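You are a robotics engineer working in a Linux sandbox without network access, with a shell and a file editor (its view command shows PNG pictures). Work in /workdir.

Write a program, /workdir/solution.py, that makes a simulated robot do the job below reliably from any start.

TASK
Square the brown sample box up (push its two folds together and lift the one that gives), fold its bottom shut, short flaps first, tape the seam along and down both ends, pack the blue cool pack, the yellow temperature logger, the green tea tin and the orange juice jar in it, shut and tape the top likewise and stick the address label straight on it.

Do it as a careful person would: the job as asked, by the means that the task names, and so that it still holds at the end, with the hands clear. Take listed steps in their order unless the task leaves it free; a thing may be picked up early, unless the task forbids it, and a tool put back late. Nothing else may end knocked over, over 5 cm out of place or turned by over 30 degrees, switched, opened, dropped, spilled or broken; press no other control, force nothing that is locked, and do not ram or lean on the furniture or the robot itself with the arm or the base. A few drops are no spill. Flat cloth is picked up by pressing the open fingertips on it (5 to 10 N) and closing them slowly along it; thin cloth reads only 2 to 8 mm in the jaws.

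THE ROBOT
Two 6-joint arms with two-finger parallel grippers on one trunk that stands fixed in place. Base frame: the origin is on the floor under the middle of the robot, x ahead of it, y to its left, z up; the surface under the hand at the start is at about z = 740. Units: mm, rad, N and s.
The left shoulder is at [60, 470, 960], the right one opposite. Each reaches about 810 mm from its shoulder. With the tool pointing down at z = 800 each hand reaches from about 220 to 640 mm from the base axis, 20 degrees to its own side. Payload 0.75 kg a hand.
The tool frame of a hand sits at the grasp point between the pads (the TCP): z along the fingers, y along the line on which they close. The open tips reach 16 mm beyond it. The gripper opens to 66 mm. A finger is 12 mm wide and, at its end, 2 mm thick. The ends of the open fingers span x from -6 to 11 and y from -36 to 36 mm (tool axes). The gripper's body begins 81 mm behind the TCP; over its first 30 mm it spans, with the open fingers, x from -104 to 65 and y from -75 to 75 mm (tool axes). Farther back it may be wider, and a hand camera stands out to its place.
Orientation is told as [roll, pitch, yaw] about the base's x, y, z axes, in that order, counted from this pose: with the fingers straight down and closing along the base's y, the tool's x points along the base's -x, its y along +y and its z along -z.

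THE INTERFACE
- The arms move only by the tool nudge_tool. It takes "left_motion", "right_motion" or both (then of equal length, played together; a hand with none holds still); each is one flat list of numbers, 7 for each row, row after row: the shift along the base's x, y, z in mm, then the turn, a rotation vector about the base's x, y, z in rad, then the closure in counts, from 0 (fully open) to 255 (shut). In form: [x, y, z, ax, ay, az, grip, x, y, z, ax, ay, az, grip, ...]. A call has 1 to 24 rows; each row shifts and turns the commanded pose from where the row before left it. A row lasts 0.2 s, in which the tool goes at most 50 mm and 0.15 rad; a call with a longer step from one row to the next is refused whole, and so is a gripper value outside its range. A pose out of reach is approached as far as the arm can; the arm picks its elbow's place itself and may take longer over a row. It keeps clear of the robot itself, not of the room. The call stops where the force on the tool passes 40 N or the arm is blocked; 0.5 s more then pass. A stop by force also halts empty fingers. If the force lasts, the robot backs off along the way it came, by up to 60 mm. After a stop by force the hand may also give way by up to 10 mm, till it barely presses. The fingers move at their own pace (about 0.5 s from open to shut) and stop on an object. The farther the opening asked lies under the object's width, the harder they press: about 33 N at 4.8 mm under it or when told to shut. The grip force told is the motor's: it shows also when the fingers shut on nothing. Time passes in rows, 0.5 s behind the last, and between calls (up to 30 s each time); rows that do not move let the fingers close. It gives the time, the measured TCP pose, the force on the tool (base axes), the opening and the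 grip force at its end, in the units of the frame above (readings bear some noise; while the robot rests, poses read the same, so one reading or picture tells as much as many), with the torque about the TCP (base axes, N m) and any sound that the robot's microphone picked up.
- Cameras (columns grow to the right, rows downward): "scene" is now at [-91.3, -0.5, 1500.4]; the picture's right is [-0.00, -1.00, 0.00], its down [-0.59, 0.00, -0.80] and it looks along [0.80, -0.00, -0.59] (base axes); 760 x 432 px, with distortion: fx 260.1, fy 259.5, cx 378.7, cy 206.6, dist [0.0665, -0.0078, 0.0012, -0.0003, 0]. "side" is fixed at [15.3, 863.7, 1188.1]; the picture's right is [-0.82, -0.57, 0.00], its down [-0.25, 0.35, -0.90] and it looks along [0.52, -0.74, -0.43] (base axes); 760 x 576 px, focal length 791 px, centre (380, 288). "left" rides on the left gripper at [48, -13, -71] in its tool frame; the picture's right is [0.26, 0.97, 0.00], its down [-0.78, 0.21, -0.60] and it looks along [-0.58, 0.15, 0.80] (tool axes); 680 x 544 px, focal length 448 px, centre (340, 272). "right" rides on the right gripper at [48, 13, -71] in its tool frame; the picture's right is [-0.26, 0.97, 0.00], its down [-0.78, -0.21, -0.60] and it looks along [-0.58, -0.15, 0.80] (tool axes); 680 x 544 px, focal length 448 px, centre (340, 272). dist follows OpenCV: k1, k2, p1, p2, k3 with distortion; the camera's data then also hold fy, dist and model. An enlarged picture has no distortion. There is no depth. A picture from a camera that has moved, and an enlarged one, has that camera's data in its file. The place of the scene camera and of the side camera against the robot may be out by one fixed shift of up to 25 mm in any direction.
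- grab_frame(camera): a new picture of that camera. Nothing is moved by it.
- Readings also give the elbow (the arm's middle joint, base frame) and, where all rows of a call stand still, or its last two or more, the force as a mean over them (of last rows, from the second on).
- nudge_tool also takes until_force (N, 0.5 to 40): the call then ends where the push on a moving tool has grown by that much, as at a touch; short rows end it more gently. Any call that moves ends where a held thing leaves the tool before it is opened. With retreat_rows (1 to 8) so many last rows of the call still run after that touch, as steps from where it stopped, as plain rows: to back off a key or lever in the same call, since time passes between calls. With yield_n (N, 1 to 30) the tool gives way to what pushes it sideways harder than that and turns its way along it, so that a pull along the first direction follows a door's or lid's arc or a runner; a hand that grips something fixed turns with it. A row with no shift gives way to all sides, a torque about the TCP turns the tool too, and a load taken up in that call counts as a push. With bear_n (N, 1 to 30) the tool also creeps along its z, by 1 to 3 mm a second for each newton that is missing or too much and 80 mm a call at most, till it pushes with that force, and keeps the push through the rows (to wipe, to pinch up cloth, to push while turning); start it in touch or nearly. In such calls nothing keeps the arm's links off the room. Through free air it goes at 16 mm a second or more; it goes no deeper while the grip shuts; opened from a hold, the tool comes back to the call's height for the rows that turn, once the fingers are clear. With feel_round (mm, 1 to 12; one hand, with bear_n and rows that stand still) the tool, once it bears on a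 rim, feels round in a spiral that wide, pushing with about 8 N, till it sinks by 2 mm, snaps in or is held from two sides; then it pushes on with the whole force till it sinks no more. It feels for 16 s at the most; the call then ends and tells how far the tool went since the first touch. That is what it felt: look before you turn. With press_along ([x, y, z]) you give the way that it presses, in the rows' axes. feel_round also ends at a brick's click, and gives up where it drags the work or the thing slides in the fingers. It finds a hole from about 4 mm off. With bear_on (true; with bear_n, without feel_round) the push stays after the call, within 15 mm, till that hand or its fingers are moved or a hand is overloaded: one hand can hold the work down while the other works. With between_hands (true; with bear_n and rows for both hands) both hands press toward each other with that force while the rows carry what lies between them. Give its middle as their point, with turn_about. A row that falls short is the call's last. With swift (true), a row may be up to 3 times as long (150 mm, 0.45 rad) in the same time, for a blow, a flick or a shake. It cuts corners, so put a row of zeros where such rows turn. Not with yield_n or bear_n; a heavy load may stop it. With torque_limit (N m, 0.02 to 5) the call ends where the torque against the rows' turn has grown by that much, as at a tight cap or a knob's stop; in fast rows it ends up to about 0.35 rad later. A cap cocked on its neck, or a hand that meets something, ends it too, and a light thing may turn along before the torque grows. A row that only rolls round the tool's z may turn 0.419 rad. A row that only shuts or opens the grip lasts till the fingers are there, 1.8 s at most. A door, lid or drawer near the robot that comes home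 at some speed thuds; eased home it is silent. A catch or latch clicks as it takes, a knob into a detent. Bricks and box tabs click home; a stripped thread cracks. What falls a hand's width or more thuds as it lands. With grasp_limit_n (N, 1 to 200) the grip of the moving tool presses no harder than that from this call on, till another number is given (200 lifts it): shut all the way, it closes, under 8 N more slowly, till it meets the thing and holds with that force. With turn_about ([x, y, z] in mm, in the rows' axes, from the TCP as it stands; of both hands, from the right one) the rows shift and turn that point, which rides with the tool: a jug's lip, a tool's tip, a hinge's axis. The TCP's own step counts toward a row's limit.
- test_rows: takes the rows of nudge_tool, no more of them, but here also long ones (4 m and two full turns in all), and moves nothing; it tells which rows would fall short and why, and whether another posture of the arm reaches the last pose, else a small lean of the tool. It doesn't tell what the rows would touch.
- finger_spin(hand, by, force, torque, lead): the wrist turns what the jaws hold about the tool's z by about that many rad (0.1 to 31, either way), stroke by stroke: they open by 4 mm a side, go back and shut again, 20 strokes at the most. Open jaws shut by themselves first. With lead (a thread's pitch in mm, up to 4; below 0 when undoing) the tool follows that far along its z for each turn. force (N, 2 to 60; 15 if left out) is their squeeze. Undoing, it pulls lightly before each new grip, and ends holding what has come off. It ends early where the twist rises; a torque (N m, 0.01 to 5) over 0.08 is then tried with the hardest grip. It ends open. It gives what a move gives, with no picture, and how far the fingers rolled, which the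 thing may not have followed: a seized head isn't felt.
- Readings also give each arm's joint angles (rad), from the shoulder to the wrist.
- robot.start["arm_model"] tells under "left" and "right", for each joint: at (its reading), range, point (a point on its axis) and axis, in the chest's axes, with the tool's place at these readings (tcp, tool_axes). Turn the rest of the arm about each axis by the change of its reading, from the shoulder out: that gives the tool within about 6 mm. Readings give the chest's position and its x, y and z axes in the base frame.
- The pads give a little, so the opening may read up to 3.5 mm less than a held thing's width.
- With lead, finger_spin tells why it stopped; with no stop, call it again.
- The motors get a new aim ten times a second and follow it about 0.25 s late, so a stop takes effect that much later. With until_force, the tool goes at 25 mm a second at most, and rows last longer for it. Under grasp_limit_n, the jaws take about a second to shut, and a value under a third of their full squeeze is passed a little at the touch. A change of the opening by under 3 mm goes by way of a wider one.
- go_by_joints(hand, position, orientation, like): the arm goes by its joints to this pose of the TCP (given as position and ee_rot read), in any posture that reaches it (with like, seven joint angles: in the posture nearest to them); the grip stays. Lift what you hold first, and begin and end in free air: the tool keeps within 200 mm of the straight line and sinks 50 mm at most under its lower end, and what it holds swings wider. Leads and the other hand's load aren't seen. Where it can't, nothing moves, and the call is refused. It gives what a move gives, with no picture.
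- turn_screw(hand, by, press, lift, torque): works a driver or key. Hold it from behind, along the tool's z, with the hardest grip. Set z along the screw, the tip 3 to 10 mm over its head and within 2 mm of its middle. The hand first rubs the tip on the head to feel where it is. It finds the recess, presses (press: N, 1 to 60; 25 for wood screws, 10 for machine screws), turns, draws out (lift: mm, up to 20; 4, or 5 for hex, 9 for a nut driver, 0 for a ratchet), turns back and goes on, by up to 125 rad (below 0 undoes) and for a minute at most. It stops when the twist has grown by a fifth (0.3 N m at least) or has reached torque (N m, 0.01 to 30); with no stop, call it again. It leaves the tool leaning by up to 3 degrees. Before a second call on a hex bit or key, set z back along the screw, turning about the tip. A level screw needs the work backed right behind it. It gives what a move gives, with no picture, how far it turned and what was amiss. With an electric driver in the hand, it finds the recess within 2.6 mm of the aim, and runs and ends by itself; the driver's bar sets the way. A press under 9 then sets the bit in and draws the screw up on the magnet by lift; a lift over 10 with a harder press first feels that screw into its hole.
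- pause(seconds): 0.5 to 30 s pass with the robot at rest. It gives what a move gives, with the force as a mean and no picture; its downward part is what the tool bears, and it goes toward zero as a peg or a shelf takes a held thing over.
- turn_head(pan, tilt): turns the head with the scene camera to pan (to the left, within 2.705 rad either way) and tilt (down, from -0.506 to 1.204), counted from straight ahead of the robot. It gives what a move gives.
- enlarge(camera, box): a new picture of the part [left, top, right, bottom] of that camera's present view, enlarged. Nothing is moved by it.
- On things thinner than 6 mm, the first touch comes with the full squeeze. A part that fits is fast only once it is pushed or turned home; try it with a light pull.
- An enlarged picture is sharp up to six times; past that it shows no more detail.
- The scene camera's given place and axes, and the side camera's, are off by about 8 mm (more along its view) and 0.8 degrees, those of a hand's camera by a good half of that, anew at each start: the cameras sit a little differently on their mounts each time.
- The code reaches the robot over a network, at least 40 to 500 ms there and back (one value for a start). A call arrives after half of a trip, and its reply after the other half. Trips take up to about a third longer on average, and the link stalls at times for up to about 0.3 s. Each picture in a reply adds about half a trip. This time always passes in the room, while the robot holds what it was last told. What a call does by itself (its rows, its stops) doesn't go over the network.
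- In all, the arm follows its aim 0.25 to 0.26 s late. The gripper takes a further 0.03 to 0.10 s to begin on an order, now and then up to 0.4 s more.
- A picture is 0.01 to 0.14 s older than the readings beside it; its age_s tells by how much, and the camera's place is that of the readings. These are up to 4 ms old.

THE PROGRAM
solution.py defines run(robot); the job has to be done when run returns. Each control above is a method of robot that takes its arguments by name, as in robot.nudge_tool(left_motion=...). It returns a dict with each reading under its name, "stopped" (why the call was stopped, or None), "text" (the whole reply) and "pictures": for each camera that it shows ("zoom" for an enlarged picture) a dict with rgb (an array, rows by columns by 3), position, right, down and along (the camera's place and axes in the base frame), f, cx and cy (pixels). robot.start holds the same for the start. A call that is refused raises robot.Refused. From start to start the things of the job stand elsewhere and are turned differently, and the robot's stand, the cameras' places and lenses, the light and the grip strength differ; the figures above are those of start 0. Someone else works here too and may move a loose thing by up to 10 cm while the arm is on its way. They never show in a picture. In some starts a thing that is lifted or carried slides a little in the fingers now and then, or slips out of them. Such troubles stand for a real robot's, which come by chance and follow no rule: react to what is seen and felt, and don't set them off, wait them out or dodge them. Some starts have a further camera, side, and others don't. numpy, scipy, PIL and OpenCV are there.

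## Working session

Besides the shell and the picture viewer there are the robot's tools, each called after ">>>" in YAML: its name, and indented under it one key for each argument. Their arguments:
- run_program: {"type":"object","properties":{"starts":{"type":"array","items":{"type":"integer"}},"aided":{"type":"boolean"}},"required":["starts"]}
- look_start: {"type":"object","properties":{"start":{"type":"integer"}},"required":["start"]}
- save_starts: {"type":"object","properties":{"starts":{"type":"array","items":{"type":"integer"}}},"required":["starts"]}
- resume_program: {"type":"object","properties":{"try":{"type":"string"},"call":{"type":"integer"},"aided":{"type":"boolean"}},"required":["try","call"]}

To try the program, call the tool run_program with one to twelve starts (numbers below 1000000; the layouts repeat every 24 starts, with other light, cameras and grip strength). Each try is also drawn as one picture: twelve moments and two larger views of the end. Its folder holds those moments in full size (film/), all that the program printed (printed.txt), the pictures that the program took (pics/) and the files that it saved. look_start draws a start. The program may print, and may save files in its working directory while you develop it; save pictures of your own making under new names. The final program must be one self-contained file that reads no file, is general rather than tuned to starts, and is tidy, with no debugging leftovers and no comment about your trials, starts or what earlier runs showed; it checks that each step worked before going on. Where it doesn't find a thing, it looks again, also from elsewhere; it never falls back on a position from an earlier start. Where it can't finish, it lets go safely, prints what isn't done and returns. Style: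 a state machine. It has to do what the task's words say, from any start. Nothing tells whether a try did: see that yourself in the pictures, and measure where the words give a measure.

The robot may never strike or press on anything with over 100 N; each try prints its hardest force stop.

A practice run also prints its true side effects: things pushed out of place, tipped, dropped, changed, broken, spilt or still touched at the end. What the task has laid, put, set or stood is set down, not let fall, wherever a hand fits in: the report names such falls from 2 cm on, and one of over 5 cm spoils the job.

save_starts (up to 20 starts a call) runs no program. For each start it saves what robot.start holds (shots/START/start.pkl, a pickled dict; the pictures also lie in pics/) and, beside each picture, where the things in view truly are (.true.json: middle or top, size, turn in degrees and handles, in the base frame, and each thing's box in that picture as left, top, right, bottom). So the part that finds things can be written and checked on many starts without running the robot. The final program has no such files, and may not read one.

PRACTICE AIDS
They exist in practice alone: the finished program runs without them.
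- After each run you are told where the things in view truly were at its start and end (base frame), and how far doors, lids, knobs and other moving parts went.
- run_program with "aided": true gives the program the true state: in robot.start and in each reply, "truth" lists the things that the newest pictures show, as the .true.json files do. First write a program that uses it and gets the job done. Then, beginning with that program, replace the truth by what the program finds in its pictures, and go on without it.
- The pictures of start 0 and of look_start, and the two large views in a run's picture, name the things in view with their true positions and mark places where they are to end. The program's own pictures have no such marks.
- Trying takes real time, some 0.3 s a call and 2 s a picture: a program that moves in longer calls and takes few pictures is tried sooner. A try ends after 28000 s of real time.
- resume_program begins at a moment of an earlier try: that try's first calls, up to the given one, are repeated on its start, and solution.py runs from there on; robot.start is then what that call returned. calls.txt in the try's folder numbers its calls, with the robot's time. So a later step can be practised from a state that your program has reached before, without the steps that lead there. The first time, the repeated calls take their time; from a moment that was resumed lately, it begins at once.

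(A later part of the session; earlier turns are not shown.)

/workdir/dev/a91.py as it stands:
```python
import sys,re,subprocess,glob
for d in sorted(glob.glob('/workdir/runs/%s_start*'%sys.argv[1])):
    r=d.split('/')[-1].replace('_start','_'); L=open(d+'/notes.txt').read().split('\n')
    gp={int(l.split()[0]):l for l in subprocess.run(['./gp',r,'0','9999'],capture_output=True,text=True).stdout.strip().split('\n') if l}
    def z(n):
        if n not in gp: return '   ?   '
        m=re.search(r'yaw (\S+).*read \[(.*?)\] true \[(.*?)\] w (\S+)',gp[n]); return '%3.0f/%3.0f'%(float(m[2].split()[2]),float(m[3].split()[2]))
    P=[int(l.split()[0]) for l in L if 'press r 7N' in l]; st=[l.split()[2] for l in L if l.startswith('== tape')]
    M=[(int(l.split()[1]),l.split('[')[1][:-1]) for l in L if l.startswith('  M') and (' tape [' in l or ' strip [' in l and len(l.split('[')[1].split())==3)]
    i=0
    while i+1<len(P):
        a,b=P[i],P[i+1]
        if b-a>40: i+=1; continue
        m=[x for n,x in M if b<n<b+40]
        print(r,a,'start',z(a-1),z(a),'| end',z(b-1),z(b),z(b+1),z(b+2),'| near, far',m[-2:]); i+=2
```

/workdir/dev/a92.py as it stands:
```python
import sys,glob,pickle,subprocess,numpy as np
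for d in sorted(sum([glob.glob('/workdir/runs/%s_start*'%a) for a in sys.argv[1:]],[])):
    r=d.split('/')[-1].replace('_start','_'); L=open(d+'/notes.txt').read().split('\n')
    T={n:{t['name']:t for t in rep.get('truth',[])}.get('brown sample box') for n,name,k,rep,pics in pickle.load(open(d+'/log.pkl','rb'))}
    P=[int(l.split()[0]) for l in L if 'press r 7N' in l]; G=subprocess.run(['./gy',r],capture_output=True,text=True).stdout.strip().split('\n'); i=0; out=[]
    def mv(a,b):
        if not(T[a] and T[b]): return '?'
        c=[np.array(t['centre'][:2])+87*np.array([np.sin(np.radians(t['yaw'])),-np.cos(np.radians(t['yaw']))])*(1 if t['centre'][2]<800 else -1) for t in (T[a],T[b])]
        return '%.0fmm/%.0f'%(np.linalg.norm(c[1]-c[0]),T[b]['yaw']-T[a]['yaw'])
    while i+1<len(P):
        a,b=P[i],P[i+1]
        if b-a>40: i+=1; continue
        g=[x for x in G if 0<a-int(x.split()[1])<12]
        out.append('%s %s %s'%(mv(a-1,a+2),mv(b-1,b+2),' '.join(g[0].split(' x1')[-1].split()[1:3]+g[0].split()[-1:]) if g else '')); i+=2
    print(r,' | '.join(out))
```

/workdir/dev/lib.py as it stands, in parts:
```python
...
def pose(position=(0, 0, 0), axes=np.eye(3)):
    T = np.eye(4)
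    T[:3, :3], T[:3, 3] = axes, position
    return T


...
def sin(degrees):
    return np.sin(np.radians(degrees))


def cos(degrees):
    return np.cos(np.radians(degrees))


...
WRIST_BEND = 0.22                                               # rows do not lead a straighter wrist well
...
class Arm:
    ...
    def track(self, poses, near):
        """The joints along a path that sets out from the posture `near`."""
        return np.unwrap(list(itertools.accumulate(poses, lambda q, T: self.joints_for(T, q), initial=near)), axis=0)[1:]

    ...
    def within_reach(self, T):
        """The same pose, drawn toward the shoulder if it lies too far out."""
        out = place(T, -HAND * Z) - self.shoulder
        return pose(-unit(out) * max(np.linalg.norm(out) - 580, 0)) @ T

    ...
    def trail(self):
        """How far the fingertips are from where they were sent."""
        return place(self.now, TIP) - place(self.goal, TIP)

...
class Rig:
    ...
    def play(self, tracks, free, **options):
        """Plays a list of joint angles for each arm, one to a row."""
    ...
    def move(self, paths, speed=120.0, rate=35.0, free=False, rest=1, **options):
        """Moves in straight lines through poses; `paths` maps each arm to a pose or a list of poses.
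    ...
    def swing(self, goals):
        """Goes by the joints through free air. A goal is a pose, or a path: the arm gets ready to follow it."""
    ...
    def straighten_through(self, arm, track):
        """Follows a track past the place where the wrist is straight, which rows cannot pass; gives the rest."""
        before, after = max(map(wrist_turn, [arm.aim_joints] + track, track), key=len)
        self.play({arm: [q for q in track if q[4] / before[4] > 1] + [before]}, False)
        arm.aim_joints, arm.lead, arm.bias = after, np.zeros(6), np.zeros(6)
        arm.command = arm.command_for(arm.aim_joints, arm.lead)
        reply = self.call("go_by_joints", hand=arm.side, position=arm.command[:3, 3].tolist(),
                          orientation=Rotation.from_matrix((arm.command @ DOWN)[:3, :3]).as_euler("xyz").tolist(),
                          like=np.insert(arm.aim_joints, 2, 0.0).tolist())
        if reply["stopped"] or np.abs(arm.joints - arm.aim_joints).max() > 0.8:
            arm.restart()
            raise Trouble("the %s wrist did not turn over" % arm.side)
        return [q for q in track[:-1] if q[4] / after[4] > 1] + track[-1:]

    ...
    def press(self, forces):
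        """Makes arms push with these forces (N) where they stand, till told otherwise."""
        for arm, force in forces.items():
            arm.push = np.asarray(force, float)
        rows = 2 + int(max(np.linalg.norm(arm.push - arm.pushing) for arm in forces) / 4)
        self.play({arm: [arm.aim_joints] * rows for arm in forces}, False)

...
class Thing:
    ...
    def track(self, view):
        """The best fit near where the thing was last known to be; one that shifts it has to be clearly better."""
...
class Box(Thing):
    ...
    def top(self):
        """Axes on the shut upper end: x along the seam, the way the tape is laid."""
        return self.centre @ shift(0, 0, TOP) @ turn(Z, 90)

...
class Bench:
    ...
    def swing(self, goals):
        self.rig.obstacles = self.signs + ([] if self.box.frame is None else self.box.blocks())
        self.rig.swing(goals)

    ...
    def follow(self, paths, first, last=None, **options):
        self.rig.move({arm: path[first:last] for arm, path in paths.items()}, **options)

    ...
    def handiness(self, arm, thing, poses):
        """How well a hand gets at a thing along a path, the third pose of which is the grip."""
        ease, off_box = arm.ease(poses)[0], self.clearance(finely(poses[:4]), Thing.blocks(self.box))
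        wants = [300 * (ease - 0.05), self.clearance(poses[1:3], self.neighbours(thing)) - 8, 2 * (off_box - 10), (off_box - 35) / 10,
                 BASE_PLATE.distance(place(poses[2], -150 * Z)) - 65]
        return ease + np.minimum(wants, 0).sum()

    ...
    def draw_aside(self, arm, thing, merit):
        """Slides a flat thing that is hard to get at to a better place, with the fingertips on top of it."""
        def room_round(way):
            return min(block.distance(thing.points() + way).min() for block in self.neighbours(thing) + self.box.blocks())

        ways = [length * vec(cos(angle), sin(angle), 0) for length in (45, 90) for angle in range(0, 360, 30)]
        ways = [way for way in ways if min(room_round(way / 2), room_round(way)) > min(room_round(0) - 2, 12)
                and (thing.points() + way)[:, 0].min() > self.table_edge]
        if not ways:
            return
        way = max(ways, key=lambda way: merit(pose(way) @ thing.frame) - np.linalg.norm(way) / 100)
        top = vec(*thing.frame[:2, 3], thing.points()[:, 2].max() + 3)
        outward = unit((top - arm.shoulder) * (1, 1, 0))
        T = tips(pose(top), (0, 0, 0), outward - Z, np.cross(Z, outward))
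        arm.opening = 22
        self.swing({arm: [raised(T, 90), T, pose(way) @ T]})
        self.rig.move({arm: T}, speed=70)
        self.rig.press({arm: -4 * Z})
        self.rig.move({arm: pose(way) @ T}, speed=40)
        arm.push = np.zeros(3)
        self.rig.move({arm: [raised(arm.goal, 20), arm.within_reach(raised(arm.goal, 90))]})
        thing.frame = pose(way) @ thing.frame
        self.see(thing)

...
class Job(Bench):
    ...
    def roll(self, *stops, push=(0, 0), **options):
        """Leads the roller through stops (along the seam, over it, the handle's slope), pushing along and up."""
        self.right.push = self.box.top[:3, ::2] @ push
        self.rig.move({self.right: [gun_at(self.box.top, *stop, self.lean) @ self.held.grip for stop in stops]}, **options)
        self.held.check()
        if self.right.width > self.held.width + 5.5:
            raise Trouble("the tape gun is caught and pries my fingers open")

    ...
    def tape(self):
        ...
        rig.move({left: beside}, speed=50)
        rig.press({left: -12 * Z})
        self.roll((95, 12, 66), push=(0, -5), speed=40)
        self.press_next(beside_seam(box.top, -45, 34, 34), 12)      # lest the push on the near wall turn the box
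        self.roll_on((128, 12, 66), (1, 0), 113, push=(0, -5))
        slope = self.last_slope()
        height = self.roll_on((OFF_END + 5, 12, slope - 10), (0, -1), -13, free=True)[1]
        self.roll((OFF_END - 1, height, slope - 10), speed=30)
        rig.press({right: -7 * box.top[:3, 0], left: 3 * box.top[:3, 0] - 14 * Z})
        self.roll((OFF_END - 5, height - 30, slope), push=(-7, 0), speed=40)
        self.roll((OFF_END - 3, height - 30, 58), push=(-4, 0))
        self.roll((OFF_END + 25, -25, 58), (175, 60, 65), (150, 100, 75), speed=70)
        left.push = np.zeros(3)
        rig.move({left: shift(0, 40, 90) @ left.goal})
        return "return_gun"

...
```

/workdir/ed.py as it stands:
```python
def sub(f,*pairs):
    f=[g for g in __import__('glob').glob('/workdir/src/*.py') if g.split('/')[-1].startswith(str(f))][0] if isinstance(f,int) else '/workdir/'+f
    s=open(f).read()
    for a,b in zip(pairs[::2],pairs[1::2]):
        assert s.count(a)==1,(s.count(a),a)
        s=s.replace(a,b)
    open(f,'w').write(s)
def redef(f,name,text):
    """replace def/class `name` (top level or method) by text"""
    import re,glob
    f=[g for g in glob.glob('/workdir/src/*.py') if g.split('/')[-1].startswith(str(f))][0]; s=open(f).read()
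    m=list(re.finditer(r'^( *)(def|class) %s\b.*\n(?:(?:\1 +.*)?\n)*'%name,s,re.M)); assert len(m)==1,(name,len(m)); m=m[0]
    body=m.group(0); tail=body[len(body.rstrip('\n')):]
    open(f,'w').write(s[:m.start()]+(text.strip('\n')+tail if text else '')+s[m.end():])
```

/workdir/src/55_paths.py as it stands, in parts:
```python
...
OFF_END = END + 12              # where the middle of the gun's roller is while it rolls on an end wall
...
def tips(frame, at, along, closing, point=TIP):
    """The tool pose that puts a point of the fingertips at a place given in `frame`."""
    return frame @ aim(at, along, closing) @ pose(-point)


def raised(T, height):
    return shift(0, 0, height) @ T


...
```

```bash
cd /workdir && python3 - <<'E'
from ed import *
sub(60,'''        rig.press({right: -7 * box.top[:3, 0], left: 3 * box.top[:3, 0] - 14 * Z})
        self.roll((OFF_END - 5, height - 30, slope), push=(-7, 0), speed=40)
''','''        force, hold = 7, 14
        if box.stage == "bottom":       # the empty box slides easily, and a roller that has met the wall already pushes
            force, hold = np.interp(right.trail() @ box.top[:3, 0], (2, 9), (7, 4.7)), 17
        rig.press({right: -force * box.top[:3, 0], left: 3 * box.top[:3, 0] - hold * Z})
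        self.roll((OFF_END - 5, height - 30, slope), push=(-force, 0), speed=40)
''')
E
grep -n "7N" dev/a9[12].py | cut -c1-200; awk '$1>=270 && $1<=366 || $2>=270 && $2<=366' runs/080_start137/notes.txt | grep -v "in box\|see box" | cut -c1-170; ./lg 080_137 277 283 | cut -d'|' -f1;  ./lg 080_137 301 306 | cut -d'|' -f1; ./lg 080_137 347 354 | cut -d'|' -f1
```

```text
dev/a91.py:8:    P=[int(l.split()[0]) for l in L if 'press r 7N' in l]; st=[l.split()[2] for l in L if l.startswith('== tape')]
dev/a92.py:5:    P=[int(l.split()[0]) for l in L if 'press r 7N' in l]; G=subprocess.run(['./gy',r],capture_output=True,text=True).stdout.strip().split('\n'); i=0; out=[]
  270 see cool pack q 1.00  [578.1 309.7] 74.3  true off [ 0.5 -4.  12. ] yaw -0.5 tilt 0
  M 270 room cool pack box 132 others 49 ease 0.19
  272 see cool pack q 1.00  [578.7 311.1] 74.4  true off [-1.1 -3.8 12. ] yaw -0.5 tilt 0
  M 275 shows cool pack 0.00 true off [ 15.6 -56.3  12. ] yaw 2.5 tilt 0
  277 see cool pack q 0.30 LOST [578.7 311.1] 74.4  true off [ 15.6 -56.3  12. ] yaw 2.5 tilt 0
  279 see cool pack q 1.00  [633.5 312.4] 77.3  true off [-0.6 -3.9 12. ] yaw -0.5 tilt 0
  ! 281 ["left hand out of reach, approached as far as the arm can: row 6 (row 6: the arm can't take that pose from this posture; short by 12.0 mm and 0.017 rad)"]
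  T 281 pack a pose was out of reach
  T 291 check_packed the cool pack is not in the box
  296 see cool pack q 1.00  [633.3 312.5] 77.3  true off [-0.7 -4.1 12. ] yaw -0.5 tilt 0
  298 see cool pack q 1.00  [633.4 312.3] 77.3  true off [-0.5 -4.  12. ] yaw -0.5 tilt 0
    301 press l 4N off [ 1.4 -1.4  0.6] F [-5.7  1.9 11. ]
  ! 303 ["left hand out of reach, approached as far as the arm can: row 3 (row 3: the arm can't take that pose from this posture; short by 7.0 mm and 0.0 rad)"]
  T 303 pack a pose was out of reach
  ! 305 ["left hand out of reach, approached as far as the arm can: row 1 (row 1: the arm can't take that pose from this posture; short by 23.0 mm and 0.017 rad)"]
  T 305 ease_off a pose was out of reach
  T 315 check_packed the cool pack is not in the box
  320 see cool pack q 0.63  [589.7 312. ] 77.1  true off [ 0.5 -3.4 12. ] yaw -0.2 tilt 0
  322 see cool pack q 1.00  [589.7 311.9] 77.0  true off [ 0.6 -3.4 12. ] yaw -0.2 tilt 0
  M 322 room cool pack box 138 others 59 ease 0.17
  324 see cool pack q 1.00  [590.6 313.2] 76.9  true off [-0.8 -2.8 12. ] yaw -0.1 tilt 0
  M 326 shows cool pack 1.00 true off [-0.8 -2.8 12. ] yaw -0.1 tilt 0
  348 see temperature logger q 0.87  [388.9 271.7] 87.8  true off [ 1.3 -3.3 10. ] yaw -1.0 tilt 0
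  ! 352 ['stopped in row 8 (left hand): the force on the tool passed its limit at 40 N (the readings are from after the stop); the commanded pose is now the measured one'
  T 352 pack stopped in row 8 (left hand): the force on the tool passed its limit at 40 N (the readings are from after the stop); the commanded pose is now the measured o
  ! 354 ["left hand out of reach, approached as far as the arm can: row 12 (row 12: the arm can't take that pose from this posture; short by 14.0 mm and 0.017 rad)"]
  T 354 ease_off a pose was out of reach
  T 364 check_packed the temperature logger is not in the box
280 513 l tip [633.8 312.7 857.9] off [0.3 0.4 0.9] r[-0.2 -0.2 -0.4] F[ 8.6 -2.1 -2.9] w22 q4 0.16 
281 515 l tip [632.2 312.9 791.7] off [-0.1  0.4 -0.5] r[ 0.  -0.   0.1] F[-3.5  1.5  3.1] w22 q4 0.02 
282 517 l tip [633.3 312.  792.6] off [ 1.  -0.5  0.3] r[-0.1 -0.4  0.2] F[-2.3  0.   1.9] w22 q4 0.01 
283 521 l tip [629.2 311.2 952.7] off [-3.1 -1.3 -9.5] r[-0.   0.6  0.3] F[-1.6  0.8 -5. ] w32 q4 0.44 
301 548 l tip [634.8 310.9 767.6] off [ 1.4 -1.4  0.6] r[-0.2 -0.4  0.1] F[-5.7  1.9 11. ] w22 q4 -0.05 
302 550 l tip [589.8 310.5 768.2] off [ 1.5 -1.8  1.2] r[ 0.  -0.1  0. ] F[8.2 0.  0.1] w22 q4 -0.15 
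303 552 l tip [590.6 306.2 828.8] off [ 0.2 -0.  -0.1] r[-0.1 -0.1  0. ] F[-0.9 -1.2 -3.3] w22 q4 -0.01 
304 554 l tip [591.2 306.2 830.1] off [ 0.8 -0.   1.2] r[-0.1 -0.1  0.1] F[-0.6 -0.8 -3.7] w22 q4 -0.01 
305 555 l tip [592.  306.3 832.7] off [-0.1  0.1  0.2] r[-0.   0.1  0.1] F[-0.2 -1.5 -3.3] w32 q4 -0.01 
306 556 l tip [611.5 310.8 878.5] off [-38.5  -6.8 -82.7] r[ 2.  14.9 -2.7] F[-1.1 -0.7 -2.5] w32 q4 -0.06 
347 617 l tip [378.7  55.2 996.9] off [-0.9 -1.2  0.8] r[ 0.   0.2 -0.1] F[-3.5  7.4 -2.5] w66 q4 1.22 
349 622 l tip [382.  250.5 856.2] off [ 2.4 -1.5  4.2] r[-0.5 -0.2  0.2] F[ 5.3 -4.2 -2.2] w22 q4 0.23 
351 624 l tip [418.3 228.6 892.8] off [ 29.4 -43.1  39.8] r[  3.5 -11.2 -10.8] F[ 5.4 -3.6 -2.1] w22 q4 -0.21 
352 627 l tip [385.6 288.7 764. ] off [-0.3  0.6 -0.2] r[-0.1  0.1  0.1] F[-0.8  0.3  5. ] w22 q4 -0.61 
353 629 l tip [385.7 288.6 764.1] off [-0.1  0.5 -0.1] r[-0.1 -0.   0.2] F[1.  0.9 1.6] w22 q4 -0.61 
354 632 l tip [386.1 289.8 896.9] off [ 0.5 -0.1  1. ] r[-0.1 -0.1  0.1] F[ 1.8  1.5 -3.8] w32 q4 -0.01 
```

```bash
cd /workdir && sed -i "s/if 'press r 7N' in l/if re.search('press r [5-7]N',l)/" dev/a91.py dev/a92.py; head -1 dev/a92.py; nn(){ awk -v a=$2 -v b=$3 '$1>=a && $1<=b || $2>=a && $2<=b' runs/080_start$1/notes.txt | grep -v "in box\|see box" | cut -c1-150; }; nn 145 288 320; ./lg 080_145 292 297 | cut -d'|' -f1; nn 146 285 340; ./lg 080_146 318 322 | cut -d'|' -f1;  ./lg 080_151 305 314 | cut -c1-220; grep -A14 "== turn_over" runs/080_start151/notes.txt | cut -c1-150 | head -24
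```

```text
import sys,glob,pickle,subprocess,numpy as np
  288 see temperature logger q 1.00  [330.1 525. ] 30.9  true off [ 2.  -2.1 10. ] yaw -1.0 tilt 0
  M 288 room temperature logger box 257 others 58 ease 0.07
  291 see temperature logger q 1.00  [332.7 526.2] 30.4  true off [-0.7 -1.8 10. ] yaw -0.5 tilt 0
  M 295 shows temperature logger 1.00 true off [-0.7 -1.8 10. ] yaw -0.5 tilt 0
  ! 296 ['stopped in row 5 (left hand): the force on the tool passed its limit at 40 N (the readings are from after the stop); the commanded pose is n
  T 296 pack stopped in row 5 (left hand): the force on the tool passed its limit at 40 N (the readings are from after the stop); the commanded pose i
  T 306 check_packed the temperature logger is not in the box
  311 see temperature logger q 0.99  [330.2 525.1] 30.9  true off [ 2.  -2.2 10. ] yaw -1.0 tilt 0
  313 see temperature logger q 1.00  [330.2 525.1] 30.9  true off [ 1.9 -2.2 10. ] yaw -1.0 tilt 0
  M 313 room temperature logger box 258 others 58 ease 0.08
  315 see temperature logger q 1.00  [332.7 526. ] 30.4  true off [-0.7 -1.7 10. ] yaw -0.5 tilt 0
  M 317 shows temperature logger 1.00 true off [-0.7 -1.7 10. ] yaw -0.5 tilt 0
292 518 l tip [320.8 520.8 778. ] off [-1.5  0.7 -3.2] r[-0.1  0.6  0.1] F[-3.8 -0.9  2.6] w66 q4 0.18 
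293 519 l tip [324.8 520.7 783.6] off [2.4 0.6 2.5] r[-0.1 -0.5  0.3] F[ 0.9  1.8 -1.5] w66 q4 0.18 
294 520 l tip [322.  520.3 781.9] off [-0.4  0.2  0.7] r[ 0.1  0.  -0.1] F[ 0.7 -0.6  0.5] w66 q4 0.19 
296 522 l tip [331.5 526.2 742.9] off [-0.4 -0.4 -0.2] r[-0.1  0.1  0. ] F[-0.2 -1.3  6.2] w66 q4 0.15 
297 524 l tip [331.8 526.1 743. ] off [-0.1 -0.5 -0.1] r[-0.2 -0.   0.3] F[-2.  -1.2  3.3] w66 q4 0.15 
  290 see temperature logger q 1.00  [514.8 210.8] -64.6  true off [ 0.5  1.3 10. ] yaw -0.3 tilt 0
  M 290 room temperature logger box 19 others 54 ease 0.26
  292 see temperature logger q 1.00  [515.7 211.1] -64.8  true off [ 0.3  0.4 10. ] yaw -0.1 tilt 0
  M 294 shows temperature logger 0.99 true off [ 0.3  0.4 10. ] yaw -0.1 tilt 0
  T 297 pack the temperature logger slipped out of my fingers
  ! 298 ['stopped in row 1 (left hand): the held thing left the tool; the commanded pose is now the measured one']
  T 298 ease_off stopped in row 1 (left hand): the held thing left the tool; the commanded pose is now the measured one
  T 307 check_packed the temperature logger is not in the box
  312 see temperature logger q 0.00  [591.2 242.4] -30.5  true off [ 1.5  0.3 10. ] yaw -1.4 tilt 180
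  314 see temperature logger q 1.00  [591.1 242.1] -30.9  true off [ 1.5  0.5 10. ] yaw -1.0 tilt 180
    317 press l 4N off [3.2 0.8 1.6] F [-5.3  2.9 11.4]
  320 see temperature logger q 1.00  [551.7 243.2] -30.8  true off [ 1.6  1.2 10. ] yaw -1.1 tilt 180
  M 320 room temperature logger box 56 others 18 ease 0.27
  ! 321 ['left hand out of reach, approached as far as the arm can: row 8 (row 8: joint 4, 6 at its end (1 is at the shoulder); short by 16.0 mm and 0
  T 321 pack a pose was out of reach
  T 331 check_packed the temperature logger is not in the box
  336 see temperature logger q 1.00  [551.7 243.2] -30.8  true off [ 1.6  1.2 10. ] yaw -1.1 tilt 180
  338 see temperature logger q 1.00  [551.7 243.2] -30.8  true off [ 1.6  1.2 10. ] yaw -1.1 tilt 180
  M 338 room temperature logger box 56 others 18 ease 0.27
  340 see temperature logger q 1.00  [552.8 243.7] -30.9  true off [ 0.9  0.2 10. ] yaw -1.0 tilt 180
318 573 l tip [548.9 242.6 764.6] off [2.8 0.4 1.6] r[ 0.1 -0.6  0.2] F[ 8.1 -0.9  1.9] w22 q4 -0.19 
319 576 l tip [550.  239.6 857.5] off [ 3.9 -2.5  4.5] r[-1.6 -2.1 -0.8] F[ 0.6 -2.5 -3.3] w22 q4 -0.01 
321 578 l tip [545.6 275.4 861.2] off [0.6 0.1 1. ] r[-0.1 -0.2  0.1] F[-7.   2.1  0.2] w66 q4 0.53 
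322 581 l tip [545.9 275.2 861.3] off [ 0.9 -0.1  1.1] r[-0.2 -0.1  0.1] F[-4.1  2.1  0.1] w66 q4 0.53 
306 649 l tip [ 257.1   40.8 1035.5] off [59.8  7.1 90.2] r[-14.    3.5  10.1] F[ 1.  -1.   3.1] w24 q4 -0.23 | r tip [ 293.9 -490.4 1053.9] off [-2.1 -0.4 -0.1] r[ 0.2  0.  -0.3] F[ 3.2 -1.   1. ] w36 q4 1.59
307 652 l tip [ 254.8   40.3 1032.5] off [57.5  6.7 87.2] r[-13.6   3.6   9.4] F[-0.1 -0.6  1.2] w24 q4 -0.23 | r tip [ 663.2 -426.9 1114.7] off [ 0.1  1.3 -2.1] r[ 0.7  0.4 -0.2] F[-6.5 -0.9  0. ] w24 q4 0.23
309 657 l tip [ 254.5   40.6 1031.3] off [57.2  7.  86. ] r[-13.3   3.6   9.5] F[-1.2  0.2  1. ] w24 q4 -0.22 | r tip [ 488.1 -116.6  943.6] off [-0.   0.1  1.3] r[-0.1 -0.1 -0. ] F[-9.  -3.9  0. ] w24 q4 -1.32
311 660 l tip [185.3  25.8 843.9] off [0.3 0.1 0.2] r[-0.  0.  0.] F[-1.8  5.7  2.2] w24 q4 -0.40 | r tip [ 472.6 -107.3  882.5] off [-0.  -0.5 -0.6] r[-0.   0.1 -0.1] F[ 2.  -0.2  2.1] w24 q4 -1.23
312 663 l tip [185.1  24.4 843.5] off [ 0.1 -1.3 -0.2] r[-0.2  0.2 -0. ] F[-1.1  3.1  1.1] w24 q4 -0.40 | r tip [ 468.9 -107.2 1016.1] off [ -3.7  -0.3 -14.9] r[-0.6  1.6 -0. ] F[-0.3 -0.1 -4.1] w34 q4 -1.38
313 667 l tip [ 181.8   21.7 1012.5] off [-3.2 -4.  -1.2] r[0.2 0.1 0.1] F[-0.1  0.4 -3.7] w34 q4 0.23 | r tip [ 469.  -107.4 1018.4] off [ -3.6  -0.6 -12.6] r[-0.5  1.4  0. ] F[ 1.7  1.1 -3.3] w34 q4 -1.38
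== turn_over bottom call 301 t 639 cpu 27
  302 see box q 0.89  [342.7 -41.5] 62.7 [90. 90. 90. 90. 90.] br[-86.8  -3.2  -1.3] fbf=90
  310 see box q 0.82  [342.5 -41.3] 62.8 [90. 90. 90. 90. 90.] br[-86.9  -3.3  -1.3] ba[87.1 -2.8 -1.3] le[  2.1 118.8  -1.3] ri[  -1.9 -124.9   -1.3]
  ! 311 ["left hand out of reach, approached as far as the arm can: row 4 (row 4: the arm would meet the robot's body; short by 3.0 mm and 0.0 rad)"]
  T 311 turn_over a pose was out of reach
== check_turned bottom call 319 t 684 cpu 28
  321 see box q 0.89  [342.7 -41.5] 62.7 [90. 90. 90. 90. 90.] br[-86.8  -3.2  -1.3] fbf=90
  M 322 strip [9 9 9 9 9 9 9 9 9 9 9 9]
  M 322 strip [10  9  9]
== turn_over bottom call 323 t 688 cpu 28
  324 see box q 0.86  [342.7 -41.6] 62.7 [90. 90. 90. 90. 90.] br[-86.7  -3.2  -1.3] fbf=90
  332 see box q 0.80  [342.5 -41.3] 62.8 [90. 90. 90. 90. 90.] br[-86.9  -3.3  -1.3] ba[87.1 -2.8 -1.3] le[  2.1 118.8  -1.3] ri[  -2.  -124.9   -1.3]
    339 press l 8N off [-3.5 -0.9 -6.9] F [-12.9  11.2   1.7] r 8N off [ 4.  -2.2 -1.8] F [18.5 -2.4 -3.3]
    345 press l 0N off [ 1.7  4.2 -6. ] F [2.6 1.9 1.8] r 0N off [ 1.6 -4.3 -4.9] F [-0.3 -3.   2.4]
  347 see box q 0.83  [382.7  10.4] -0.3 [90. 90. 90. 90. 90.] br[-85.9  -1.   -1.3] ba[88.1 -0.  -1.3] le[  2.4 121.5  -1.3] ri[  -0.2 -122.5   -1.3]
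  355 see box q 0.85  [382.6  10.4] -0.4 [90. 90. 90. 90. 90.] br[-85.8  -1.1  -1.3] ba[88.2  0.1 -1.3] le[  2.3 121.5  -1.3] ri[   0.  -122.5   -1.3]
    358 press l 8N off [ 1.9  2.4 -1.5] F [-6.7 17.5  4.1] r 8N off [ 3.8 -2.2 -0.1] F [ -6.6 -18.9   4.1]
    367 press l 0N off [5.5 2.8 0. ] F [-4.7  8.7  6.3] r 0N off [ 5.3 -3.7  0.1] F [-2.4 -8.9  2.8]
== check_turned bottom call 369 t 780 cpu 30
  371 see box q 0.94  [379.2  10.5] 1.4 [90. 90. 90. 90. 90.] br[ 87.6  -1.8 -85.3] 
  M 372 strip [0 0 0 0 0 0 0 0 0 0 0 0]
  M 372 strip [0 0 0]
  373 see box q 0.87  [379.6  10. ] 1.9 [88.9  1.3  0.   0.1  0.6] br[87.1 -2.1 -0.5] 
== spread_flaps top call 374 t 788 cpu 31
```

```bash
cd /workdir && sed -i '1s/import sys/import re,sys/' dev/a92.py; python3 - <<'E'
from ed import *
sub(20,'''        self.play({arm: [q for q in track if q[4] / before[4] > 1] + [before]}, False)
''','''        bent = [np.r_[q[:4], np.copysign(max(abs(q[4]), WRIST_BEND), q[4]), q[5]] for q in track]
        self.play({arm: [q for q in bent if q[4] * before[4] > 0] + [before]}, False)
''','''[q for q in track[:-1] if q[4] / after[4] > 1] + track[-1:]''','''[q for q in bent if q[4] * after[4] > 0] + track[-1:]''')
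sub(60,'''        T = tips(pose(top), (0, 0, 0), outward - Z, np.cross(Z, outward))
        arm.opening = 22
        self.swing({arm: [raised(T, 90), T, pose(way) @ T]})
        self.rig.move({arm: T}, speed=70)
        self.rig.press({arm: -4 * Z})
        self.rig.move({arm: pose(way) @ T}, speed=40)
        arm.push = np.zeros(3)
        self.rig.move({arm: [raised(arm.goal, 20), arm.within_reach(raised(arm.goal, 90))]})
''','''        touches = [tips(pose(top), (0, 0, 0), sin(lean) * outward - cos(lean) * Z, np.cross(Z, outward)) for lean in range(0, 56, 11)]
        paths = {arm: max(([raised(T, 80), raised(T, 20), T, pose(way) @ T, pose(way + 80 * Z) @ T] for T in touches),
                          key=lambda path: self.handiness(arm, thing, path))}
        arm.opening = 22
        self.swing(paths)
        self.follow(paths, 1, 2, free=True)
        self.follow(paths, 2, 3, speed=50)
        self.rig.press({arm: -4 * Z})
        self.follow(paths, 3, 4, speed=40)
        arm.push = np.zeros(3)
        self.follow(paths, 4)
''')
E
nn(){ awk -v a=$2 -v b=$3 '$1>=a && $1<=b || $2>=a && $2<=b || $1=="==" && $5>=a && $5<=b' runs/080_start$1/notes.txt | grep -v "in box\|see box" | cut -c1-150; }; nn 137 548 595; nn 149 186 235; nn 151 603 650; ./lg 080_137 548 549 | cut -d'|' -f2;  ./lg 080_149 186 187 | cut -d'|' -f2; ./lg 080_151 603 604 | cut -d'|' -f2
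```

```text
  ! 549 ['stopped in row 13 (right hand): the held thing left the tool; the commanded pose is now the measured one']
  T 549 return_gun stopped in row 13 (right hand): the held thing left the tool; the commanded pose is now the measured one
== return_gun top call 556 t 1005 cpu 38
  559 see tape gun q 0.14 LOST [ 390.5 -320.4] 1.8 [0.] true off [-32.6  16.2  17. ] [-20.8  72.2 -11. ] tilt 90
  561 see tape gun q 0.71  [ 364.5 -271.2] -24.4 [90.] true off [ -4.3 -15.7  17. ] [ -1.5   0.  -11. ] tilt 90
== topple_gun top call 562 t 1010 cpu 41
== return_gun top call 566 t 1020 cpu 41
  569 see tape gun q 0.09 LOST [ 364.5 -271.2] -24.4 [90.] true off [-8.  58.9  0. ] [-7. 51.  0.] tilt 0
  571 see tape gun q 0.87  [ 382.5 -218.8] -19.3 [0.] true off [-1.2  0.   0. ] [-2.   0.3  0. ] tilt 0
== fetch_gun top call 572 t 1027 cpu 43
  573 see tape gun q 0.87  [ 382.5 -218.8] -19.3 [0.] true off [-1.1  0.   0. ] [-2.   0.3  0. ] tilt 0
  M 573 room tape gun box 0 others 260 ease 0.25
  576 see tape gun q 0.54  [ 381.4 -218.1] -19.2 [0.] true off [ 0.1 -0.4  0. ] [-0.7  0.1  0. ] tilt 0
  M 579 shows the gun 0.06 true off [ 0.1 -0.4  0. ] [-0.7  0.1  0. ] tilt 0
  581 see tape gun q 0.55  [ 381.5 -218.2] -19.2 [0.] true off [ 0.1 -0.4  0. ] [-0.8  0.1  0. ] tilt 0
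  M 581 room tape gun box 0 others 261 ease 0.30
  584 see tape gun q 0.54  [ 381.5 -218.1] -19.2 [0.] true off [ 0.1 -0.5  0. ] [-0.8  0.1  0. ] tilt 0
  M 587 shows the gun 0.07 true off [ 0.1 -0.5  0. ] [-0.8  0.1  0. ] tilt 0
  592 see tape gun q 0.87  [ 382.5 -218.8] -19.3 [0.] true off [-1.1 -0.   0. ] [-2.   0.3  0. ] tilt 0
  M 592 room tape gun box 0 others 260 ease 0.25
  595 see tape gun q 0.54  [ 381.5 -218.1] -19.2 [0.] true off [ 0.  -0.5  0. ] [-0.8  0.1  0. ] tilt 0
  ! 187 ['stopped in row 13 (right hand): the held thing left the tool; the commanded pose is now the measured one']
  T 187 return_gun stopped in row 13 (right hand): the held thing left the tool; the commanded pose is now the measured one
== return_gun bottom call 194 t 406 cpu 19
  197 see tape gun q 0.10 LOST [ 496.9 -300. ] -6.4 [0.] no truth
  199 see tape gun q 0.76 LOST [ 545.8 -221.4] -24.2 [0.] no truth
== fetch_gun bottom call 200 t 411 cpu 21
  201 see tape gun q 0.77 LOST [ 545.8 -221.4] -24.2 [0.] no truth
  203 see tape gun q 0.77 LOST [ 546.1 -219.7] -25.2 [0.] no truth
  M 203 room tape gun box -21 others 170 ease 0.15
  206 see tape gun q 0.00 LOST [ 546.1 -219.7] -25.2 [0.] true off [ 2.3 20.9  0. ] [ 6.8 71.4  0. ] tilt 0
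  210 see tape gun q 0.80  [ 559.8 -183. ] -51.7 [0.] no truth
  M 211 room tape gun box -25 others 208 ease 0.15
  213 see tape gun q 0.85  [ 562.4 -175.9] -56.4 [0.] true off [3.7 2.2 0. ] [3.6 1.7 0. ] tilt 0
  M 215 shows the gun 0.81 true off [3.7 2.2 0. ] [3.6 1.7 0. ] tilt 0
== return_gun bottom call 226 t 458 cpu 25
  229 see tape gun q 0.86  [ 507.8 -290.9] -6.8 [0.] no truth
== check_tape bottom call 230 t 462 cpu 25
  M 231 strip [ 9  9  9  9  9  9 10 10  9  9  9 10]
  M 231 strip [9 8 8]
  M 233 strip [10  9  9  9  9  9 10  9  9  9  9 10]
  M 233 strip [8 8 8]
  M 235 tape [6 7 7]
  ! 604 ['stopped in row 8 (right hand): the held thing left the tool; the commanded pose is now the measured one']
  T 604 return_gun stopped in row 8 (right hand): the held thing left the tool; the commanded pose is now the measured one
== return_gun top call 611 t 1267 cpu 44
  614 see tape gun q 0.08  [ 420.3 -280.9] -18.2 [0.] true off [ 1.5 -0.1  0. ] [ 1.9 -0.5  0. ] tilt 0
== fetch_gun top call 615 t 1271 cpu 44
  616 see tape gun q 0.88  [ 420.4 -280.9] -18.2 [0.] true off [ 1.4 -0.2  0. ] [ 1.8 -0.5  0. ] tilt 0
  M 616 room tape gun box 39 others 118 ease 0.21
  619 see tape gun q 0.93  [ 419.5 -280.9] -18.5 [0.] true off [2.1 0.3 0. ] [ 2.6 -0.5  0. ] tilt 0
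  M 621 shows the gun 0.06 true off [2.1 0.3 0. ] [ 2.6 -0.5  0. ] tilt 0
  623 see tape gun q 0.92  [ 419.7 -281. ] -18.4 [0.] true off [1.9 0.3 0. ] [ 2.4 -0.5  0. ] tilt 0
  M 623 room tape gun box 39 others 118 ease 0.25
  626 see tape gun q 0.91  [ 419.8 -281. ] -18.4 [0.] true off [1.8 0.2 0. ] [ 2.3 -0.5  0. ] tilt 0
  M 629 shows the gun 0.06 true off [1.8 0.2 0. ] [ 2.3 -0.5  0. ] tilt 0
  634 see tape gun q 0.89  [ 420.3 -280.9] -18.2 [0.] true off [ 1.4 -0.2  0. ] [ 1.8 -0.5  0. ] tilt 0
  M 634 room tape gun box 39 others 118 ease 0.21
  637 see tape gun q 0.93  [ 419.7 -281. ] -18.4 [0.] true off [1.9 0.2 0. ] [ 2.4 -0.5  0. ] tilt 0
== return_gun top call 650 t 1337 cpu 50
 r tip [ 367.5 -288.4  916.5] off [-0.2  0.1 -0.1] r[ 0.   0.2 -0.1] F[ 1.   0.  -1.2] w0 q4 -1.30
 r tip [ 509.5 -277.7  912.6] off [ 1.6  0.7 -4.2] r[-0.7 -0.6  0.5] F[-1.3 -0.4 -2.2] w22 q4 -1.00
 r tip [ 510.  -287.6  800.6] off [-0.4 -0.1 -0.3] r[-0.1  0.1 -0.1] F[ 2.5  0.6 -0.5] w0 q4 -0.85
 r tip [ 364.8 -280.7  908. ] off [-1.8 -0.6 -9.4] r[-0.9 -0.8  0.1] F[-5.2  1.4 -1.4] w23 q4 -1.16
 r tip [ 367.7 -281.   832.8] off [ 0.4 -0.3  0.1] r[-0.  0. -0.] F[ 4.1  0.8 -2.3] w0 q4 -1.05
```

```bash
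cd /workdir && grep -A14 "def put_back" src_073/60_job.py; ./gp 080_137 544 549; ./gp 080_149 182 187; ./gp 080_151 599 604; grep -h "^  T.*\(slipped\|left the tool\)" runs/0[5678]*/notes.txt /dev/null -H | sed 's/runs\///; s/\/notes.txt: *T//; s/the commanded.*//' | cut -c1-110
```

```text
    def put_back(self):
        """Takes the held thing back the way it came."""
        arm, thing = self.held.arm, self.held.thing
        grip = pose(self.held.grip[:3, 3], self.held.first_grip[:3, :3])
        way = [pose(5 * unit((arm.shoulder - T[:3, 3]) * (1, 1, 0))) @ T @ grip for T in thing.way_home]
        self.swing({arm: way[::-1]})
        self.rig.move({arm: way[:0:-1]}, speed=80, rate=25)
        self.set_down(way[0])
        thing.frame = on_table(*thing.way_home[0][:2, 3], heading(thing.way_home[0][:, 0]))
        self.mislay(thing)
        self.rig.move({arm: arm.within_reach(raised(way[0] @ shift(0, 0, -70), 30))})

    def lay_down(self):
        """Lowers the held thing where it is till it touches, and lets it go."""
        arm = self.held.arm
544 grip [-14.  28.] pitch -8 yaw -7 tilt 88 read [123.   1. -36.] true [145.   9. -43.] w 22.7 snap, rip, snap
545 grip [-13.  28.] pitch -9 yaw -6 tilt 89 read [146.   4.  96.] true [167.  10.  96.] w 22.7 
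546 grip [-14.  28.] pitch -9 yaw -7 tilt 89 read [146.   4.  96.] true [169.  10.  96.] w 22.7 
547 grip [-14.  28.] pitch -9 yaw -7 tilt 89 read [146.   4.  96.] true [169.  10.  96.] w 22.7 
549 grip [ 36. 108.] pitch 17 yaw 19 tilt 90 read [-313.  136.  -15.] true [-322.  172.  -85.] w 0.0 
182 grip [ 2. 30.] pitch -2 yaw -12 tilt 90 read [146.   4.  98.] true [176.   9.  97.] w 24.4 snap
183 grip [ 2. 30.] pitch -2 yaw -12 tilt 90 read [145.   5.  98.] true [176.   9.  97.] w 24.4 
184 grip [ 2. 30.] pitch -2 yaw -11 tilt 90 read [145.   5.  98.] true [174.  11.  97.] w 24.4 
186 grip [-1. 34.] pitch 3 yaw -4 tilt 72 read [-427.   89.  -98.] true [-430.  107. -103.] w 22.5 
187 grip [ 54. 156.] pitch 26 yaw -36 tilt 0 read [-443.   44. -158.] true [-412.   47. -220.] w 0.0 
599 grip [ 3. 30.] pitch -4 yaw -9 tilt 91 read [124.  -1. -45.] true [148.  -3. -52.] w 23.4 snap
600 grip [ 3. 30.] pitch -4 yaw -9 tilt 91 read [147.   5.  94.] true [169.   4.  95.] w 23.4 
601 grip [ 3. 30.] pitch -5 yaw -9 tilt 91 read [146.   5.  94.] true [169.   3.  95.] w 23.4 
602 grip [ 3. 30.] pitch -4 yaw -9 tilt 91 read [145.   5.  94.] true [168.   4.  95.] w 23.4 
603 grip [-1. 31.] pitch -4 yaw -8 tilt 74 read [-305.  193.  -18.] true [-296.  198.  -39.] w 23.4 
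604 grip [-65.  92.] pitch 4 yaw 4 tilt 0 read [-308.  159.  -81.] true [-363.  121. -139.] w 0.0 
056_start10 403 pack stopped in row 8 (left hand): the held thing left the tool; 
065_start20 310 pack stopped in row 8 (left hand): the held thing left the tool; 
066_start117 348 pack stopped in row 8 (left hand): the held thing left the tool; 
069_start117 351 set_upright stopped in row 8 (left hand): the held thing left the tool; 
073_start136 273 pack stopped in row 8 (left hand): the held thing left the tool; 
073_start139 354 pack stopped in row 8 (left hand): the held thing left the tool; 
073_start140 441 check_gun stopped in row 12 (right hand): the held thing left the tool; 
080_start137 549 return_gun stopped in row 13 (right hand): the held thing left the tool; 
080_start146 297 pack the temperature logger slipped out of my fingers
080_start146 298 ease_off stopped in row 1 (left hand): the held thing left the tool; 
080_start149 187 return_gun stopped in row 13 (right hand): the held thing left the tool; 
080_start150 261 pack stopped in row 8 (left hand): the held thing left the tool; 
080_start151 392 pack stopped in row 8 (left hand): the held thing left the tool; 
080_start151 604 return_gun stopped in row 8 (right hand): the held thing left the tool; 
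080_start153 272 pack stopped in row 8 (left hand): the held thing left the tool; 
080_start153 393 pack stopped in row 7 (left hand): the held thing left the tool; 
```

```bash
cd /workdir && ./b dev/job.py && wc -l solution.py src/*.py && (time ./dryall 2>&1 | cut -c1-200 | tail -40)
```

```text
  2527 solution.py
   134 src/10_geometry.py
   399 src/20_arm.py
   164 src/30_vision.py
   144 src/40_calibrate.py
   386 src/50_things.py
   132 src/55_paths.py
   963 src/60_job.py
  4849 total
0 jumps 0 The parcel is done. ended in done top call 501 TQ r square_up l far 10.5; r tape b far 10.6; r tape t far 10.9; dry ok 501 calls 922 s
1 jumps 1 The parcel is done. ended in done top call 491 TQ r tape b near 10.7; r tape t far 11.4; r tape t near 10.4; dry ok 491 calls 908 s
2 jumps 0 ROOM tape gun 149 0 ROOM temperature logger 22 54 ROOM tape gun 135 4 The parcel is done. ended in done top call 483 TQ r tape b near 10.4; dry ok 483 calls 882 s
3 jumps 0 ROOM tape gun 59 -0 ROOM tape gun 67 4 The parcel is done. ended in done top call 480 TQ r tape b far 10.5; r tape t far 10.8; r tape t near 11.0; dry ok 480 calls 874 s
4 jumps 0 The parcel is done. ended in done top call 505 TQ r tape b far 10.2; dry ok 505 calls 911 s
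6 jumps 0 The parcel is done. ended in done top call 481 TQ r tape t far 10.3; dry ok 481 calls 883 s
11 jumps 0 ROOM tape gun 55 -1 The parcel is done. ended in done top call 486 TQ r tape b far 10.3; r tape t far 10.3; r tape t near 10.2; dry ok 486 calls 894 s
14 jumps 0 ROOM tape gun 25 59 The parcel is done. ended in done top call 490 TQ r tape b far 10.5; r tape b near 10.8; r tape t far 10.9; r tape t near 10.9; dry ok 490 calls 911 s
real	3m12.364s
user	5m59.280s
sys	0m9.379s
```

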